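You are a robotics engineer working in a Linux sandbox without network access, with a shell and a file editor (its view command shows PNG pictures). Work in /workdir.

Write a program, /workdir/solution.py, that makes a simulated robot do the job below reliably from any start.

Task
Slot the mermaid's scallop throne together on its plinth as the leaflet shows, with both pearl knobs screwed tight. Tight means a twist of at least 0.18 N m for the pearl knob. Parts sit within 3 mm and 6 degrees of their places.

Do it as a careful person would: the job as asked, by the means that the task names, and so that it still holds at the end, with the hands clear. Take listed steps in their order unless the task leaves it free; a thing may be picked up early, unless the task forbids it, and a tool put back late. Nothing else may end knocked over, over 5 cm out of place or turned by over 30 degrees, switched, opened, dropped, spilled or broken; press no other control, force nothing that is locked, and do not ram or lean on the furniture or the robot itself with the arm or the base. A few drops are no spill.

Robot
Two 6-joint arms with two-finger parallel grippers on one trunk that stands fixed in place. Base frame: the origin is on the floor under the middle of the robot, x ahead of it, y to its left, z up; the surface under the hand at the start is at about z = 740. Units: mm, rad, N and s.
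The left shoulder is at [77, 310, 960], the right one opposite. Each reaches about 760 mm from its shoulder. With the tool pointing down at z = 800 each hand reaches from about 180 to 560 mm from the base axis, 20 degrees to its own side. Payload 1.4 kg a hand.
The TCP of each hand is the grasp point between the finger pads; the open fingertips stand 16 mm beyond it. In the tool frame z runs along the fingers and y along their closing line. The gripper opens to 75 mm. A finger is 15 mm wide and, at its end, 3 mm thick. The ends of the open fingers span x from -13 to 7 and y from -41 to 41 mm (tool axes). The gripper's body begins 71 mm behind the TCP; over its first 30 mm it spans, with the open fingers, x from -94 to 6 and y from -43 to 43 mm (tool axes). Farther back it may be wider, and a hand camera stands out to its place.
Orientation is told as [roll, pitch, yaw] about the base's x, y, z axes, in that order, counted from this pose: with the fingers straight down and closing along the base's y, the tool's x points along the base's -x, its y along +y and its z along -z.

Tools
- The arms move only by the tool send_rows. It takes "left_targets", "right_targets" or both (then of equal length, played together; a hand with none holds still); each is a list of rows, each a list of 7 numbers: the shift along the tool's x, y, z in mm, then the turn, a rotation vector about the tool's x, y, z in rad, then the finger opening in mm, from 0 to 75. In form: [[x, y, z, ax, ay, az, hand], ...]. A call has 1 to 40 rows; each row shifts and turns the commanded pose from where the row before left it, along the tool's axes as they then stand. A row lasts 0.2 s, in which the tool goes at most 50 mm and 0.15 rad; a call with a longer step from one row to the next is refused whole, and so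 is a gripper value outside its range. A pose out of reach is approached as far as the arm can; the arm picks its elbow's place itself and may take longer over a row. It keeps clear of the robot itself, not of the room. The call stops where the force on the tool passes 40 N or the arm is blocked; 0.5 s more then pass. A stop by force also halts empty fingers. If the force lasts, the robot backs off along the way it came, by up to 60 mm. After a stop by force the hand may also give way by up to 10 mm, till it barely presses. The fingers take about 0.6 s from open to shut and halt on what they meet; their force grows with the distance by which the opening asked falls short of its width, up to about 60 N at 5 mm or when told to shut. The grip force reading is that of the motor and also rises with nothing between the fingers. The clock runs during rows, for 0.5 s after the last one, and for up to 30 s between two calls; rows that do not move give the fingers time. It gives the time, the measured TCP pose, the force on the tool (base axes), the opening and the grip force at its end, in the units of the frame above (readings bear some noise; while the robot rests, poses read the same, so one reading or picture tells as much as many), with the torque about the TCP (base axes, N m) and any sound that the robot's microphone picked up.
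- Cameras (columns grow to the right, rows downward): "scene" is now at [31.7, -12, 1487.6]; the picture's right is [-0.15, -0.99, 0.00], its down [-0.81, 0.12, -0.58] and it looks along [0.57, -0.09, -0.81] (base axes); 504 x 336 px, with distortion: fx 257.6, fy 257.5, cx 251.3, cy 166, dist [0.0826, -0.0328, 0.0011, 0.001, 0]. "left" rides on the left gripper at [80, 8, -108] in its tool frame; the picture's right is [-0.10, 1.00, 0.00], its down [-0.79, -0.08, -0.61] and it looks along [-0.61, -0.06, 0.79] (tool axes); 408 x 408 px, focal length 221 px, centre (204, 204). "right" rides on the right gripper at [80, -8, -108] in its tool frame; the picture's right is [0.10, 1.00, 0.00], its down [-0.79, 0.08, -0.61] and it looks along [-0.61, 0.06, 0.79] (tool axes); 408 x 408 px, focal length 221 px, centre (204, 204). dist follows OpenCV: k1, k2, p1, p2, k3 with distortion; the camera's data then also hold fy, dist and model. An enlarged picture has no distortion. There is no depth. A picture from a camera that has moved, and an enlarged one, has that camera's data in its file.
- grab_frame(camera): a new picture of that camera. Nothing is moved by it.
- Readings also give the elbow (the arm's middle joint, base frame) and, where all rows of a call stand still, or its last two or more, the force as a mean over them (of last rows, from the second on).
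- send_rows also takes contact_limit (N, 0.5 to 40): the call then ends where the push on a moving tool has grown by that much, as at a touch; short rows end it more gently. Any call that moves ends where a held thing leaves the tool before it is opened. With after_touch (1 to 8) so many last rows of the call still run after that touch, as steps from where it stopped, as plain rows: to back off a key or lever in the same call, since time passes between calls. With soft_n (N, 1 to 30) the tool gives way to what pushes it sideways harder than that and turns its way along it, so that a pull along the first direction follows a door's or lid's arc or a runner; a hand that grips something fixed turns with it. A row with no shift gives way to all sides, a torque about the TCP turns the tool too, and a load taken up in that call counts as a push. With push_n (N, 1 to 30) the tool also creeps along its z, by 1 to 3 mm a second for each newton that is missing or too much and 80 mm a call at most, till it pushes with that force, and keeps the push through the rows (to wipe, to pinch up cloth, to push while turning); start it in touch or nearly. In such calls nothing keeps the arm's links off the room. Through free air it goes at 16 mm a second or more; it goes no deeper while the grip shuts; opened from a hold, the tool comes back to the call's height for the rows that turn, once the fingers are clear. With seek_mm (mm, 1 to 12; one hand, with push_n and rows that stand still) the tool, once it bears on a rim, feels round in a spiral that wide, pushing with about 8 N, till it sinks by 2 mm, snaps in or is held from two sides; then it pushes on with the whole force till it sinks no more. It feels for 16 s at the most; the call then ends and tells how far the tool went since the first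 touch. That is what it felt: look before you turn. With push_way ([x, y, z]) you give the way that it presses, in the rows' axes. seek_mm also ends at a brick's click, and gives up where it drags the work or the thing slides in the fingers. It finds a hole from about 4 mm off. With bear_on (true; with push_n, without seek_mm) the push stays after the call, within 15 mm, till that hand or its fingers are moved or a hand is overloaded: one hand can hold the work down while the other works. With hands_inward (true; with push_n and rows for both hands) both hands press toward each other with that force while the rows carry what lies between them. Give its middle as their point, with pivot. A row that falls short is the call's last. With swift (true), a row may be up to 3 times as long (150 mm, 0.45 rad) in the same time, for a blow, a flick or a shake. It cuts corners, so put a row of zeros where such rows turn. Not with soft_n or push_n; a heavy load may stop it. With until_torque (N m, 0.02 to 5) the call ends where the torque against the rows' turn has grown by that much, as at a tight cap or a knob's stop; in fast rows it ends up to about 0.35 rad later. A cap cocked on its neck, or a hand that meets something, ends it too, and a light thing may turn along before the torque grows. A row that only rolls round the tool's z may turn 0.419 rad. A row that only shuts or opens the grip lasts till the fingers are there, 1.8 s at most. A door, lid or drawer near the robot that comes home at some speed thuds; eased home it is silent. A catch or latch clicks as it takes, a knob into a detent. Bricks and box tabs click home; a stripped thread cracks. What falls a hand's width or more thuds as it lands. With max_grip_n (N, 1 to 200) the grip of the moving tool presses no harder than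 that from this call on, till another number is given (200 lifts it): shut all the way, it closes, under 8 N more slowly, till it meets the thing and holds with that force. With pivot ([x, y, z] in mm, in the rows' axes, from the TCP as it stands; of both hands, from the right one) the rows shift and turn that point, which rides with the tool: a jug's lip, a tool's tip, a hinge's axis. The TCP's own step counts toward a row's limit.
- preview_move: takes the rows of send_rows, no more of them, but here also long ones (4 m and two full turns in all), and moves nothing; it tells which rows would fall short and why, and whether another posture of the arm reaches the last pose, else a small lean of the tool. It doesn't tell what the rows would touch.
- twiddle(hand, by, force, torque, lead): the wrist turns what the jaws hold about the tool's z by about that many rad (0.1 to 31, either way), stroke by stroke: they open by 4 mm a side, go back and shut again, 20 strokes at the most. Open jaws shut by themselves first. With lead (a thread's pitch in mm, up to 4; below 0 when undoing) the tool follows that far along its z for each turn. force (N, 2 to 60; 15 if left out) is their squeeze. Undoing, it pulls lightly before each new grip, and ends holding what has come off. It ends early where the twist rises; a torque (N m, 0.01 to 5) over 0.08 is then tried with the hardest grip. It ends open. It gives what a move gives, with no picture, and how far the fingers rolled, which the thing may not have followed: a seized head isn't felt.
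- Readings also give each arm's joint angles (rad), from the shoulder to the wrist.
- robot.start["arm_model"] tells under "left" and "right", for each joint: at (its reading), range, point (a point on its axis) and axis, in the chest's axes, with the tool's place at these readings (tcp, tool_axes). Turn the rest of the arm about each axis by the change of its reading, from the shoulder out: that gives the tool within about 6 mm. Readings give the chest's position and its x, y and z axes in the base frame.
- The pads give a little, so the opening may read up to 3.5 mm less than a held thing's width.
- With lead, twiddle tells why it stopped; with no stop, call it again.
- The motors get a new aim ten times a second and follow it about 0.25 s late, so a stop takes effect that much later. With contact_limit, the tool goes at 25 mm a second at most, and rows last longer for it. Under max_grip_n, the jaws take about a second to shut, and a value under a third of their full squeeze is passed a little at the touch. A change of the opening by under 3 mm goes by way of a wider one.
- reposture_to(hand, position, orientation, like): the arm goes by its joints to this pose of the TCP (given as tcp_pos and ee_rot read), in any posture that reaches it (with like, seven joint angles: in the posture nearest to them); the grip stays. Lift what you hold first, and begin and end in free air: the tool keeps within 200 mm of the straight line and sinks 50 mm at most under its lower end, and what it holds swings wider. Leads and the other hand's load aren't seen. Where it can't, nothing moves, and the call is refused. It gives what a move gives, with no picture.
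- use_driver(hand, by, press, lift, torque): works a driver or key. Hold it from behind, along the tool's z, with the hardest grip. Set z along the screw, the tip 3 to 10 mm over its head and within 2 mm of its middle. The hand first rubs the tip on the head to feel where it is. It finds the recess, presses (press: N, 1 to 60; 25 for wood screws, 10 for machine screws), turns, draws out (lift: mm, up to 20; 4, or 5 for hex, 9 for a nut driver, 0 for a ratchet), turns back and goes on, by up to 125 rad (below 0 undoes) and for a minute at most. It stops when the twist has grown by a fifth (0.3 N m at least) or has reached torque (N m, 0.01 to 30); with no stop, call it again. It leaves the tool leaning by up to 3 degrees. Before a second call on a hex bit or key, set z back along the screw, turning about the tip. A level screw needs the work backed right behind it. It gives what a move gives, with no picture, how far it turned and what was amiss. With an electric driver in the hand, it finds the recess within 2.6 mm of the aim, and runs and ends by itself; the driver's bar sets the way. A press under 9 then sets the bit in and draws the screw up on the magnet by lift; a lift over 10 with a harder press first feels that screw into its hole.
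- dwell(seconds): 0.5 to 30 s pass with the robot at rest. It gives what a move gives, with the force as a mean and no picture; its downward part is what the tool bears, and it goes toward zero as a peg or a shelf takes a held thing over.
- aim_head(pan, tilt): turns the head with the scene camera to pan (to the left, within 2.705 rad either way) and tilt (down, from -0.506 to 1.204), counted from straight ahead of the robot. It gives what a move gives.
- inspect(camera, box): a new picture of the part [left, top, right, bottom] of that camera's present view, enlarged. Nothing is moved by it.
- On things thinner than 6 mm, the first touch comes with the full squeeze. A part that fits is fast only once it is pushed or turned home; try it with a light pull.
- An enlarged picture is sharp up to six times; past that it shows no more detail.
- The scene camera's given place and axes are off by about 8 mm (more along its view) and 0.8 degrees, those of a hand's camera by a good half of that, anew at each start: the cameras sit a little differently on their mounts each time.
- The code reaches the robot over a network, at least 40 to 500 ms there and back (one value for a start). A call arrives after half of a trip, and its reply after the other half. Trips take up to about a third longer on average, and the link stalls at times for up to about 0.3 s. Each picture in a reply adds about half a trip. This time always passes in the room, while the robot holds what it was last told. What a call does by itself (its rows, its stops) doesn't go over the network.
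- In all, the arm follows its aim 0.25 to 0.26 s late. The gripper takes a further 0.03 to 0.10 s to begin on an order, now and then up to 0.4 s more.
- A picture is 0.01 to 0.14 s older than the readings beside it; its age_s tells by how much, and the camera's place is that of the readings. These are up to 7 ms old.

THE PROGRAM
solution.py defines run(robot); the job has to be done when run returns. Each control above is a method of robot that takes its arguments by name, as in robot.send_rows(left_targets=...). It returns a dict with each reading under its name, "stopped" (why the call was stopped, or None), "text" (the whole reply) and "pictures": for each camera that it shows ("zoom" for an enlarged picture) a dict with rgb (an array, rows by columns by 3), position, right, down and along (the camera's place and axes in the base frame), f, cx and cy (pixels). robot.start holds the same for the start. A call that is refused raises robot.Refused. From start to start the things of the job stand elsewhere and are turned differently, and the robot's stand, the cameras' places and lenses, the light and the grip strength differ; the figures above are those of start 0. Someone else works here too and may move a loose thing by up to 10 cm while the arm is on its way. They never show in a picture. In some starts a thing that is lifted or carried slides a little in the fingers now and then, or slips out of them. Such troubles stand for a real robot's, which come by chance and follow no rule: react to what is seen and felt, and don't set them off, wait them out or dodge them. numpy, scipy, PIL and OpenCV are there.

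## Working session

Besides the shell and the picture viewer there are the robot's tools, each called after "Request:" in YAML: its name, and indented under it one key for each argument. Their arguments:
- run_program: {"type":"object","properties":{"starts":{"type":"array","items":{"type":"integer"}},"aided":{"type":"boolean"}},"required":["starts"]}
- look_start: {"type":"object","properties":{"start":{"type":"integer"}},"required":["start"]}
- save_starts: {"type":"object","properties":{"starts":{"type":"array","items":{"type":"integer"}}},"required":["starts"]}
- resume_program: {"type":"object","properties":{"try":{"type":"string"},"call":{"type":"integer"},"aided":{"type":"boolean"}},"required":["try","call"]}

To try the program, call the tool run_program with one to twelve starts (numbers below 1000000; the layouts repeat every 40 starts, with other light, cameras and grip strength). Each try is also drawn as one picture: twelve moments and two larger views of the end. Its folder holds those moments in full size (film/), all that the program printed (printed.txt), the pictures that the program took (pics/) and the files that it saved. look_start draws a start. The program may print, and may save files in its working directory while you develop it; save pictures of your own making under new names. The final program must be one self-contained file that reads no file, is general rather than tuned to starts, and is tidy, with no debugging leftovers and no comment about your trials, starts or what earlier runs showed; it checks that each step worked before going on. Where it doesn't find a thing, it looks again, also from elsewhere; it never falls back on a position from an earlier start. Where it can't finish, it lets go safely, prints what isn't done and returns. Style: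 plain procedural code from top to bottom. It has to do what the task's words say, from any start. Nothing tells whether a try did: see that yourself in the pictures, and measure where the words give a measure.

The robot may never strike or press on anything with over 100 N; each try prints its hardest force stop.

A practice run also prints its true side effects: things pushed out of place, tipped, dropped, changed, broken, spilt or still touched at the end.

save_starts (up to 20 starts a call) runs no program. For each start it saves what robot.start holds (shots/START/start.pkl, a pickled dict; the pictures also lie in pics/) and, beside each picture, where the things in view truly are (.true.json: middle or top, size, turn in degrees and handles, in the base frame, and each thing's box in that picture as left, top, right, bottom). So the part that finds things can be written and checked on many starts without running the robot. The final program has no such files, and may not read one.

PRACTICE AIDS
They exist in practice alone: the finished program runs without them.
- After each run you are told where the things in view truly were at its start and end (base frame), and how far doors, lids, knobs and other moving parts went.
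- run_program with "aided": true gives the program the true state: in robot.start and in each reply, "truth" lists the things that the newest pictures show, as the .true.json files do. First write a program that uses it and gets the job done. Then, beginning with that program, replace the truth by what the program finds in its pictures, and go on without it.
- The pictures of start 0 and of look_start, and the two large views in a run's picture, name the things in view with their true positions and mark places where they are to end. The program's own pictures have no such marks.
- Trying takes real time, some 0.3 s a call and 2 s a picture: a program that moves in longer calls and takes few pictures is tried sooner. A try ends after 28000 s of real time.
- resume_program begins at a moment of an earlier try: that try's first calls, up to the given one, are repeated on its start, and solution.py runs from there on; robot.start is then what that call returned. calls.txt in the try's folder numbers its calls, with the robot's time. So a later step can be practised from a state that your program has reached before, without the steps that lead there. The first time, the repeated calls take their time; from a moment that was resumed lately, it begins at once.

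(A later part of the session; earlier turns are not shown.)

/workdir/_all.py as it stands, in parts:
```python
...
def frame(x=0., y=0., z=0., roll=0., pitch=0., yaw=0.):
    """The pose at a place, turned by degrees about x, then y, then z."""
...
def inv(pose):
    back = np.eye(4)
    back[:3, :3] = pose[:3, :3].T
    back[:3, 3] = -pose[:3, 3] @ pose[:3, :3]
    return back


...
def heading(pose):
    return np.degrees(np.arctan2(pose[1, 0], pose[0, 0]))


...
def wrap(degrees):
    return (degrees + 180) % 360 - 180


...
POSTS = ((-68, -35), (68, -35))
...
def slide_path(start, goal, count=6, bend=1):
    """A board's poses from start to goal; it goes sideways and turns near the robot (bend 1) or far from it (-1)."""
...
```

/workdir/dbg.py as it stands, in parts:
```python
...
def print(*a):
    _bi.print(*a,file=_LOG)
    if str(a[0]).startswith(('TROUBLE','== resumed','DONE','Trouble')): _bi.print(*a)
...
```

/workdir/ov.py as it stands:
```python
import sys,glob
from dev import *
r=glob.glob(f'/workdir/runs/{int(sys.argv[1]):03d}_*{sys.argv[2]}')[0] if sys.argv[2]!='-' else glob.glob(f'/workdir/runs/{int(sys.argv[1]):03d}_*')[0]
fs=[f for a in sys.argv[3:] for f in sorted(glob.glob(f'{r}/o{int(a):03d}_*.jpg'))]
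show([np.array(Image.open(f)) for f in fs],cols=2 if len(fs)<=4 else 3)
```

```bash
cd /workdir; cat > lg.sh <<'E'
# lg.sh RUN START [from] [to] : compact log
f=$(ls -d runs/$(printf %03d $1)_start$2)/log.txt
grep -v "  bring\|    travel\|      roll" $f | sed 's/ sd \[[^]]*\]//; s/  */ /g; s/\[ /[/g' | cut -c1-${W:-170} | sed -n "${3:-1},${4:-90}p"
E
sh lg.sh 30 0 1 100
```

```text
 sight right True share [85] err [-7.4 14.4 3.3] [1.6 -1.6 -0.4] 
 sight left True share [87] err [-9.2 15.9 -3.4] [-1.5 2.5 2.1] 
== state setup [36s #13] real 54
STEP 0 arrange
PLAN [410. 0.] -10.0 [-90. 0.] -98.71093544944574
TAKE [36s #13] knob 2 right tilt 0 reach [42.2]
 sight right True share [87] err [-10.5 14.6 -1.1] [1.2 -0.7 -0.6] 
 remeasure knob 2 True share [49] sd [-1.1 -2. 0. -0. -0. -0. ] o1
 at grip [57s #21] [-0.1 0.2 2. 0.1 0. -0. ]
 taken [60s #23] width 25.7
 sight right True share [90] err [-4.4 12.1 0.5] [1.1 -2.5 -0.5] 
DRAG [74s #30] rib rack left 0 by [13.6 -89. 0. 0. 0. 0. ]
 spot rib rack share [93] [540.9 196.7] -98.7
 sight left True share [88] err [-8.9 20.2 -3.3] [0. 2.4 2.6] 
 remeasure yellow 2 True share [83 93] [0.3 -0. 0. -0. -0.3 -0. ] o2
 at grip [90s #38] [0.4 -0.2 0.8 -0.1 0. -0.2]
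 dragged [102s #46] [0.6 9.1 0. 0. 0. -2.4] o3
DRAG [102s #46] rib rack left 0 by [-0.6 -17.3 0. 0. 0. 4.7]
 spot rib rack share [79] [459.1 194.6] -101.0
 sight left True share [73] err [-9.7 19.2 -3.1] [0.2 2.1 2.2] 
 remeasure yellow 2 True share [79 83] [0.1 -0.6 0.2 2.6 0.2 -0.2] o4
 at grip [111s #52] [-0.1 -0.9 0.1 -0.1 0.1 -0.1]
 dragged [120s #60] [4.4 8.6 0. 0. 0. -2.9] o5
DRAG [120s #60] plinth right 15 by [-88.6 -112.9 0. 0. 0. 91.9]
 spot plinth share [97] [502.4 -110. ] -101.9
 sight right True share [93] err [-7.5 14.3 0.7] [1.8 -1.5 -0.6] 
 at grip [136s #67] [-0.1 -0.2 0.2 -0. -0.1 -0. ]
 dragged [155s #76] [-23.4 -18.7 0. 0. 0. 0.6] o6
DRAG [155s #76] plinth right 0 by [30.2 27.7 0. 0. 0. -1.1]
 FAIL spot the plinth is not where it was share [38]
 FAIL approach the plinth is not where it was share [38]
 FAIL drag the plinth is not where it was share [38]
Trouble: the plinth is not where it was
LOOK [164s #78]
== state trouble78 [164s #78] real 187
PLAN [374. -12.] -10.0 [0. 0.] -99.21593422083271
DRAG [174s #86] plinth right 0 by [-64.3 3.8 -0.2 0. 0. 49.4]
 spot plinth share [95] [403.8 -69.3] -59.3
 sight right True share [94] err [-7. 14. 0.7] [1.7 -1.5 -0.8] 
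 at grip [190s #92] [-0.9 0.1 -0.6 0.2 -0. 0.1]
 dragged [204s #100] [13.1 -35.6 0. 0. 0. -25.3] o7
DRAG [204s #100] plinth right 0 by [-37.2 29.2 0. 0. 0. 32.2]
 spot plinth share [61] [379.3 -56.7] -40.8
 sight right True share [95] err [-9.4 16.3 -1.4] [2.2 -1. 8.1] 
 at grip [218s #109] [0.7 -0.1 0.8 -0.1 0. -0. ]
 dragged [231s #117] [20.7 34. 0. 0. 0. -6.6] o8
DRAG [231s #117] plinth right 0 by [-15.2 -52.1 0. 0. 0. 6.2]
 spot plinth share [41] [391. 33.9] -9.8
 sight right False share [27] err [-7.6 14.2 0.8] [1.8 -1.4 -0.8] o9
 FAIL approach the right camera does not find the plinth share [27]
 FAIL drag the right camera does not find the plinth share [27]
Trouble: the right camera does not find the plinth
LOOK [241s #120]
== state trouble120 [241s #120] real 264
PLAN [386. -24.] -10.0 [0. 0.] -99.22589565744357
DRAG [252s #128] plinth right 0 by [-17.1 36.5 0.3 -0. 0.1 40.6]
 spot plinth share [96] [369.1 -60.2] -50.5
 sight right True share [92] err [-9.5 16.6 -1.8] [2. -1.1 -0.7] 
 at grip [272s #135] [0.1 0.8 1.1 -0. 0.2 -0.1]
 dragged [285s #143] [4.4 -6.8 0. 0. 0. 1.1] o10
TAKE [285s #143] cushion right tilt 35 reach [9.9]
 sight right False share [57] err [-7.8 16. 3.3] [2. -1.4 -0.3] o11
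 remeasure cushion False share [14] sd [0. 0. 0. 0. 0. 0.] o12
 FAIL approach the cushion is not where it was share [14]
 FAIL take the cushion is not where it was share [14]
Trouble: the cushion is not where it was
LOOK [294s #146]
== state trouble146 [294s #146] real 323
PLAN [386. -24.] -10.0 [0. 0.] -99.19954850694188
DRAG [306s #154] plinth right 0 by [-37.5 36.2 -1.3 0.1 -0.3 32.9]
 spot plinth share [92] [389.2 -75.9] -42.8
 sight right True share [92] err [-10.3 16.2 -1.2] [1.9 -1.2 -0.7] 
 at grip [325s #160] [0.5 0.4 1.1 -0.2 0.3 -0.6]
 dragged [337s #168] [-5.4 41.6 0. 0. 0. 1.4] o13
DRAG [337s #168] plinth right 0 by [3.7 -49.9 0. 0. 0. -2.7]
 spot plinth share [45] [388.1 17.9] -8.5
 sight right False share [32] err [-7.4 14.4 0.8] [1.7 -1.3 -0.8] o14
 FAIL approach the right camera does not find the plinth share [32]
 FAIL drag the right camera does not find the plinth share [32]
Trouble: the right camera does not find the plinth
TROUBLE [346s #171] Trouble('the attempts are used up')
Traceback (most recent call last):
 File "solution.py", line 2033, in run
 ROBOT['step']=k;print('STEP',k,STEPS[k][0].__name__,*STEPS[k][1:]);persist(*STEPS[k]);ROBOT['step']=k+1;dump(f'{k+1:02d}')
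 ~~~~~~~^^^^^^^^^^^
 File "solution.py", line 1903, in persist
 raise Trouble('the attempts are used up')
<run_path>.Trouble: the attempts are used up

== state trouble [346s #171] real 373
```

```bash
cd /workdir; python3 ov.py 30 start0 6 7 8 10 12 13; grep -n ">>" runs/030_start0/log.txt | head
```

```text
(no output)
```

View /workdir/v/a.png

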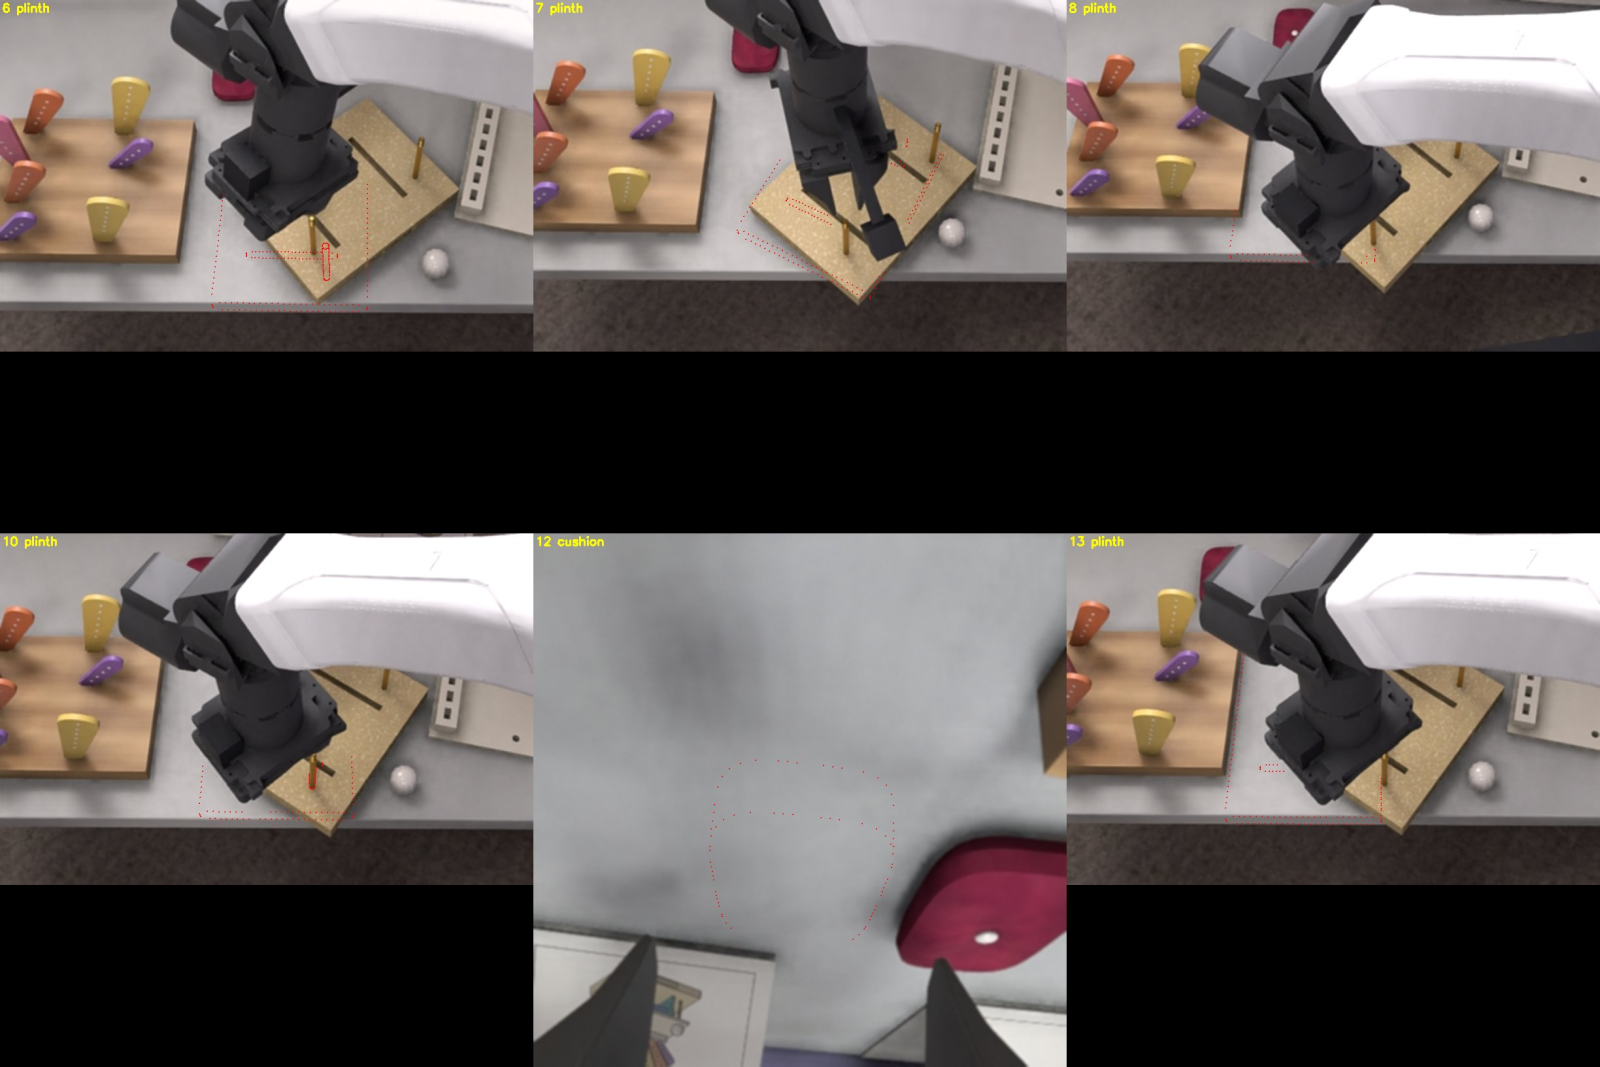

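```bash
cd /workdir; sh lg.sh 30 3 4 40 | grep -v "sight.*True\|spot"; echo; sh lg.sh 30 10 4 50| grep -v "sight.*True\|spot"; echo; sh lg.sh 30 13 4 140 | grep -v "sight.*True\|spot"
```

```text
STEP 0 arrange
PLAN [290. -24.] -20.0 [-45. 15.] -105.68556831558985
DRAG [37s #13] rib rack left 0 by [-2.3 -47.4 0. 0. 0. 0. ]
 remeasure yellow 2 True share [86 92] [0.3 0. -0.1 -0. -0.1 -0.3] o1
 at grip [62s #21] [-0.3 -0.5 1. 0.2 0.1 -0.1]
 dragged [73s #29] [2.9 6. 0. 0. 0. -3.2] o2
DRAG [73s #29] plinth right 0 by [-45.1 -115.4 0. 0. 0. 79.5]
 at grip [93s #38] [0.2 0.8 0.1 0. -0.1 -0. ]
 dragged [109s #46] [10.3 -49. 0. 0. 0. -33.1] o3
DRAG [109s #46] plinth right 0 by [-37.5 45.8 0. 0. 0. 40. ]
 at grip [121s #53] [0.7 0.1 0.4 0. -0. 0.2]
 dragged [135s #61] [50.8 -27.6 0. 0. 0. 29.7] o4
DRAG [135s #61] plinth right 0 by [-44.9 53.5 0. 0. 0. -43.5]
 FAIL approach the plinth is not where it was share [27]
 FAIL drag the plinth is not where it was share [27]
Trouble: the plinth is not where it was
LOOK [138s #63]
== state trouble63 [138s #63] real 163
PLAN [302. 36.] -10.0 [0. 0.] -108.80492253031211
DRAG [147s #71] plinth right 0 by [-87.8 64.9 -0.8 0.2 -0.3 49.8]
 at grip [171s #78] [0.2 -0.5 1.3 0.2 -0. 0.1]
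 dragged [185s #86] [47.4 -15.2 0. 0. 0. 30.9] o5
DRAG [185s #86] plinth right 0 by [-37.5 47.6 0. 0. 0. -37.8]
 FAIL approach the plinth is not where it was share [38]
 FAIL drag the plinth is not where it was share [38]
Trouble: the plinth is not where it was
LOOK [188s #88]

STEP 0 arrange
PLAN [314. -24.] -59.99999999999999 [0. 0.] -99.27332103979894
TAKE [36s #13] knob 1 left tilt 0 reach [102.]
 remeasure knob 1 True share [53] sd [-2.4 -2.6 -0. -0. -0. -0. ] o1
 at grip [60s #19] [-0.3 -0.3 2.2 -0.1 -0.1 0.2]
 taken [63s #21] width 25.6
TAKE [75s #28] knob 2 left tilt 0 reach [114.5]
 remeasure knob 2 False share [11] sd [0. 0. 0. 0. 0. 0.] o2
 FAIL approach the knob 2 is not where it was share [11]
 FAIL take the knob 2 is not where it was share [11]
Trouble: the knob 2 is not where it was
LOOK [79s #31]
== state trouble31 [79s #31] real 113
PLAN [302. 48.] -20.0 [0. 0.] -99.30940662155035
TAKE [91s #39] knob 1 left tilt 0 reach [101.4]
 remeasure knob 1 True share [46] sd [-2.7 -2.1 0. -0. -0. 0. ] o3
 at grip [115s #44] [-1.4 0.1 0.1 -0. 0.3 0.2]
 taken [119s #46] width 25.5
TAKE [133s #53] knob 2 left tilt 0 reach [88.2]
 remeasure knob 2 True share [46] sd [-1.2 -2.4 -0. -0. -0. 0. ] o4
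 at grip [141s #58] [-1.1 0.7 -0.3 -0. -0.1 -0.1]
 taken [145s #60] width 25.7
DRAG [158s #67] plinth right 0 by [-143.7 -88.5 -0. 0. -0. 69. ]
 at grip [172s #74] [-0. 1. -0.6 -0. -0.2 0.1]
 dragged [188s #82] [12.9 -31.7 0. 0. 0. -28.8] o5
DRAG [188s #82] plinth left 0 by [-33.4 25.8 0. 0. 0. 35.7]
 sight left False share [32] err [-2.1 10.5 -1.3] [-0. 3.4 2.3] o6
 FAIL approach the left camera does not find the plinth share [32]
 FAIL drag the left camera does not find the plinth share [32]
Trouble: the left camera does not find the plinth
LOOK [200s #86]
== state trouble86 [200s #86] real 237
PLAN [314. 24.] -40.0 [0. 0.] -99.31171606401664
DRAG [211s #94] plinth left 0 by [-23.4 32.5 0.3 -0. -0. 29.8]
 at grip [235s #101] [0.3 0.7 0.5 0. 0.1 0. ]

STEP 0 arrange
DRAG [36s #13] plate rack right 10 by [0.3 -24. 0. 0. 0. 0. ]
 remeasure rail 1 True share [94 91] [0.1 0.2 -0.1 0.4 -0.2 0. ] o1
 at grip [51s #18] [0.8 0.9 0.4 -0. -0. 0.1]
 dragged [60s #26] [0.3 3.8 0. 0. 0. -0. ] o2
PLAN [386. 24.] -20.0 [-60. 15.] -98.63515741302561
TAKE [60s #26] knob 1 left tilt 15 reach [62.1]
 remeasure knob 1 True share [54] sd [-2.9 -1.8 0. 0. -0. -0. ] o3
 at grip [88s #32] [-0.1 0.7 1.4 -0.2 0. -0.1]
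 taken [91s #34] width 25.5
TAKE [106s #41] knob 2 right tilt 25 reach [64.6]
 remeasure knob 2 True share [64] sd [-0.5 -2.5 -0. 0. -0. -0. ] o4
 at grip [125s #47] [0.4 0.8 -0.7 0. -0.1 -0.1]
 taken [128s #49] width 25.7
TAKE [141s #56] cushion right tilt 0 reach [80.]
 remeasure cushion True share [53] sd [0.5 -0.3 -0. -0. -0. 1. ] o5
 at grip [153s #62] [-1.1 0.7 -0.6 -0.1 -0.5 -0.4]
 taken [156s #64] width 52.7
DRAG [169s #71] rib rack left 0 by [-5.8 -61.6 0. 0. 0. 0. ]
 remeasure yellow 2 True share [79 92] [0.2 0.1 -0.1 0. -0.2 0. ] o6
 at grip [190s #79] [-0.9 0.7 -0.2 -0.1 0.1 0.2]
 dragged [200s #87] [-0. 6.8 0. 0. 0. -2.6] o7
DRAG [200s #87] plinth right 0 by [-81.4 -115.4 0. 0. 0. 82.3]
 at grip [220s #97] [-0.6 -0.9 0.7 0.1 -0. 0.2]
 dragged [236s #105] [12.9 -22.2 0. 0. 0. -18. ] o8
DRAG [236s #105] plinth left 0 by [-27.6 20.6 0. 0. 0. 24.9]
 FAIL approach the plinth is not where it was share [36]
 FAIL drag the plinth is not where it was share [36]
Trouble: the plinth is not where it was
LOOK [247s #108]
== state trouble108 [247s #108] real 268
PLAN [362. 12.] -10.0 [0. 0.] -101.31468987378054
DRAG [257s #116] plinth left 0 by [-47. 7.6 -0.7 0.2 -0.3 55. ]
 at grip [276s #122] [-0.7 -0.6 -1.4 -0.1 -0.5 -0. ]
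 dragged [290s #130] [5.2 0. 0. 0. 0. -0.1] o9
== state 01 [290s #130] real 315
STEP 1 fit panel 1
TAKE [290s #130] panel 1 right tilt 0 reach [46.6]
 remeasure panel 1 True share [84 92] [-0.1 0.3 0.2 0.2 -0. 0.2] o10
 at grip [311s #137] [-0. -0. -0.6 0. -0.1 -0.1]
 taken [315s #139] width 5.3
 sight right False share [30] err [17.7 7.9 0.1] [1.4 0.5 -0.9] o11
 in_hand panel 1 [75.] [-0.9 -0.1 0.7 -0.5 0. -0.5] o12
 gauged [327s #143] [6.1 1.3 47.1] [7.9 -3. 0.4]
 sight right False share [30] err [18. 7.5 -0.5] [1.2 0.1 -1.4] o13
 in_hand panel 1 [82.] [-0.1 0.2 0.2 -0.1 0.1 -0.3] o14
 gauged [330s #147] [4.2 4. 19.9] [8. -2.6 1.3]
 sight right False share [25] err [17.7 7.8 -1. ] [1.3 0.3 -1.2] o15
 in_hand panel 1 [80.] [0. 0.2 -0.1 -0.4 0. -0.2] o16
 gauged [342s #157] [5.9 -3.4 26.3] [-8.2 -3.3 -0.1]
 sight right False share [37] err [18.7 6.9 -1.5] [1.1 -0.1 -1.9] o17
 in_hand panel 1 [79.] [-0. -0.1 0.1 0.1 0. -0.1] o18
 gauged [356s #168] [-3.3 4.5 21.7] [8.1 3.3 0.9]
 sight right False share [24] err [17.2 8.3 -1.8] [1.4 0.2 -1.3] o19
 in_hand panel 1 [80.] [-0. 0.2 -0. 0.2 -0.1 -0.1] o20
 gauged [368s #178] [-2.3 -3.8 24.6] [-8.6 2.4 0.2]
 sight right False share [32] err [18.7 8.1 -0.9] [1.2 -0.1 -1.7] o21
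 in_hand panel 1 [80.] [-0. -0.1 0.1 0.1 -0. 0.1] o22
 gauged [379s #188] [2.7 4.9 21.6] [7.7 -2.8 1.1]
 sight right False share [21] err [16.4 7.9 -1.3] [1.2 0. -1.3] o23
 in_hand panel 1 [79.] [0.1 0. -0.2 -0.3 0.1 0.1] o24
 gauged [390s #198] [-12.6 -1.2 25.4] [-8. -2.7 -5.1]
Trouble: the panel 1 does not go in
LOOK [402s #205]
== state trouble205 [402s #205] real 457
Trouble: the cushion is not found
LOOK [406s #211]
== state trouble211 [406s #211] real 474
Trouble: the seat is not found
LOOK [421s #217]
== state trouble217 [421s #217] real 495
Trouble: the cushion is not found
TROUBLE [428s #223] Trouble('the attempts are used up')
Traceback (most recent call last):
 File "solution.py", line 2033, in run
 ROBOT['step']=k;print('STEP',k,STEPS[k][0].__name__,*STEPS[k][1:]);persist(*STEPS[k]);ROBOT['step']=k+1;dump(f'{k+1:02d}')
 ~~~~~~~^^^^^^^^^^^
 File "solution.py", line 1903, in persist
 raise Trouble('the attempts are used up')
<run_path>.Trouble: the attempts are used up

== state trouble [428s #223] real 514
```

```bash
cd /workdir; cat runs/02[78]_start1/log.txt runs/030_*/log.txt runs/0{17,18,19,20,21,22,23,24,25,26}_start1/printed.txt 2>/dev/null | grep -o "spot [a-z ]*share \[[0-9]*\]" | sed 's/.*\[//; s/\]//' | sort -n | awk '{h[int($1/5)*5]++} END{for(k=0;k<=100;k+=5) if(h[k]) printf "%d:%d ",k,h[k]; print ""}'
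cat runs/02[78]_start1/log.txt runs/030_*/log.txt runs/0{17,18,19,20,21,22,23,24,25,26}_start1/printed.txt 2>/dev/null | grep -o "sight [a-z]* True share \[[0-9]*\]" | sed 's/.*\[//; s/\]//' | sort -n | awk '{h[int($1/5)*5]++} END{for(k=0;k<=100;k+=5) if(h[k]) printf "%d:%d ",k,h[k]; print ""}'
python3 - <<'E'
from dev import *
def tow_path(start, goal, post, count=6,D=16000,K=28):
    pin, poses = frame(*post), [start]
    for wanted in slide_path(start @ pin, goal @ pin, count):
        now = poses[-1] @ pin
        x, y = (inv(now) @ wanted)[:2, 3]
        trail, hold = np.degrees((post[0] * y - post[1] * x, K * np.hypot(x, y))) / D
        turn = np.clip(wrap(heading(goal) - heading(now)), trail - hold, trail + hold)
        poses.append(frame(*wanted[:3, 3], yaw=heading(now) + turn) @ inv(pin))
    return poses[1:]
F=lambda x,y,a:frame(x,y,740,yaw=a)
for a,g,r in((F(502.4,-110,-101.9),F(410,0,-10),-59.3),(F(481,-80,-102.3),F(386,24,-20),-65),(F(393,-94,-89),F(302,48,-20),-70),(F(396,-88,-99.5),F(290,-24,-20),-60),(F(482,-117,-104),F(358,-30,-78),-78)):
    print(r,[round(heading(tow_path(a,g,POSTS[0],6,D,K)[-1])) for D,K in((16000,28),(20000,28),(16000,15),(14000,15),(12000,10))])
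E
```

```text
25:1 35:3 40:1 45:4 50:2 55:1 60:1 70:2 75:3 80:5 85:22 90:17 95:15 
60:1 65:5 70:10 75:13 80:14 85:21 90:19 95:4 
-59.3 [-58, -65, -64, -60, -57]
-65 [-58, -65, -64, -60, -57]
-70 [-61, -65, -66, -65, -65]
-60 [-48, -56, -54, -49, -45]
-78 [-78, -78, -78, -78, -75]
```

```bash
cd /workdir; grep -H "spot [a-z ]*share \[[2-7][0-9]\]" runs/02[78]_start1/log.txt runs/030_*/log.txt runs/0{17,18,19,20,21,22,23,24,25,26}_start1/printed.txt | cut -c1-120 | head -30; grep -h "sight.*False" runs/02[78]_start1/log.txt runs/0{17,18,19,20,21,22,23,24,25,26}_start1/printed.txt | cut -c1-90 | head
```

```text
runs/027_start1/log.txt:    spot plinth share [79]  [358.2 -30.4] -78.0
runs/027_start1/log.txt:    spot rib rack share [78]  [448.3 206.1] -100.2
runs/027_start1/log.txt:    spot rib rack share [73]  [448.2 206.1] -100.2
runs/028_start1/log.txt:    spot rib rack share [73]  [448.2 206.2] -100.1
runs/030_start0/log.txt:    spot rib rack share [79]  [459.1 194.6] -101.0
runs/030_start0/log.txt:  FAIL spot the plinth is not where it was share [38] sd [0.2 0.2 0.  0.  0.  0.2]
runs/030_start0/log.txt:    spot plinth share [61]  [379.3 -56.7] -40.8
runs/030_start0/log.txt:    spot plinth share [41]  [391.   33.9] -9.8
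runs/030_start0/log.txt:    spot plinth share [45]  [388.1  17.9] -8.5
runs/030_start10/log.txt:    spot plinth share [49]  [303.3  13.7] -48.9
runs/030_start13/log.txt:  FAIL spot the plinth is not where it was share [36] sd [0.2 0.2 0.  0.  0.  0.2]
runs/030_start13/log.txt:    spot plinth share [52]  [367.5  10.4] -10.5
runs/030_start13/log.txt:    spot plinth share [55]  [368.4   9.1] -11.5
runs/030_start13/log.txt:    spot plinth share [48]  [369.5   7.5] -12.8
runs/030_start13/log.txt:    spot plinth share [54]  [370.4   5.8] -14.1
runs/030_start13/log.txt:    spot plinth share [48]  [377.1  24.6] -9.7
runs/030_start3/log.txt:  FAIL spot the plinth is not where it was share [27] sd [0.1 0.3 0.  0.  0.  0.2]
runs/030_start3/log.txt:  FAIL spot the plinth is not where it was share [38] sd [0.2 0.1 0.  0.  0.  0.1]
```

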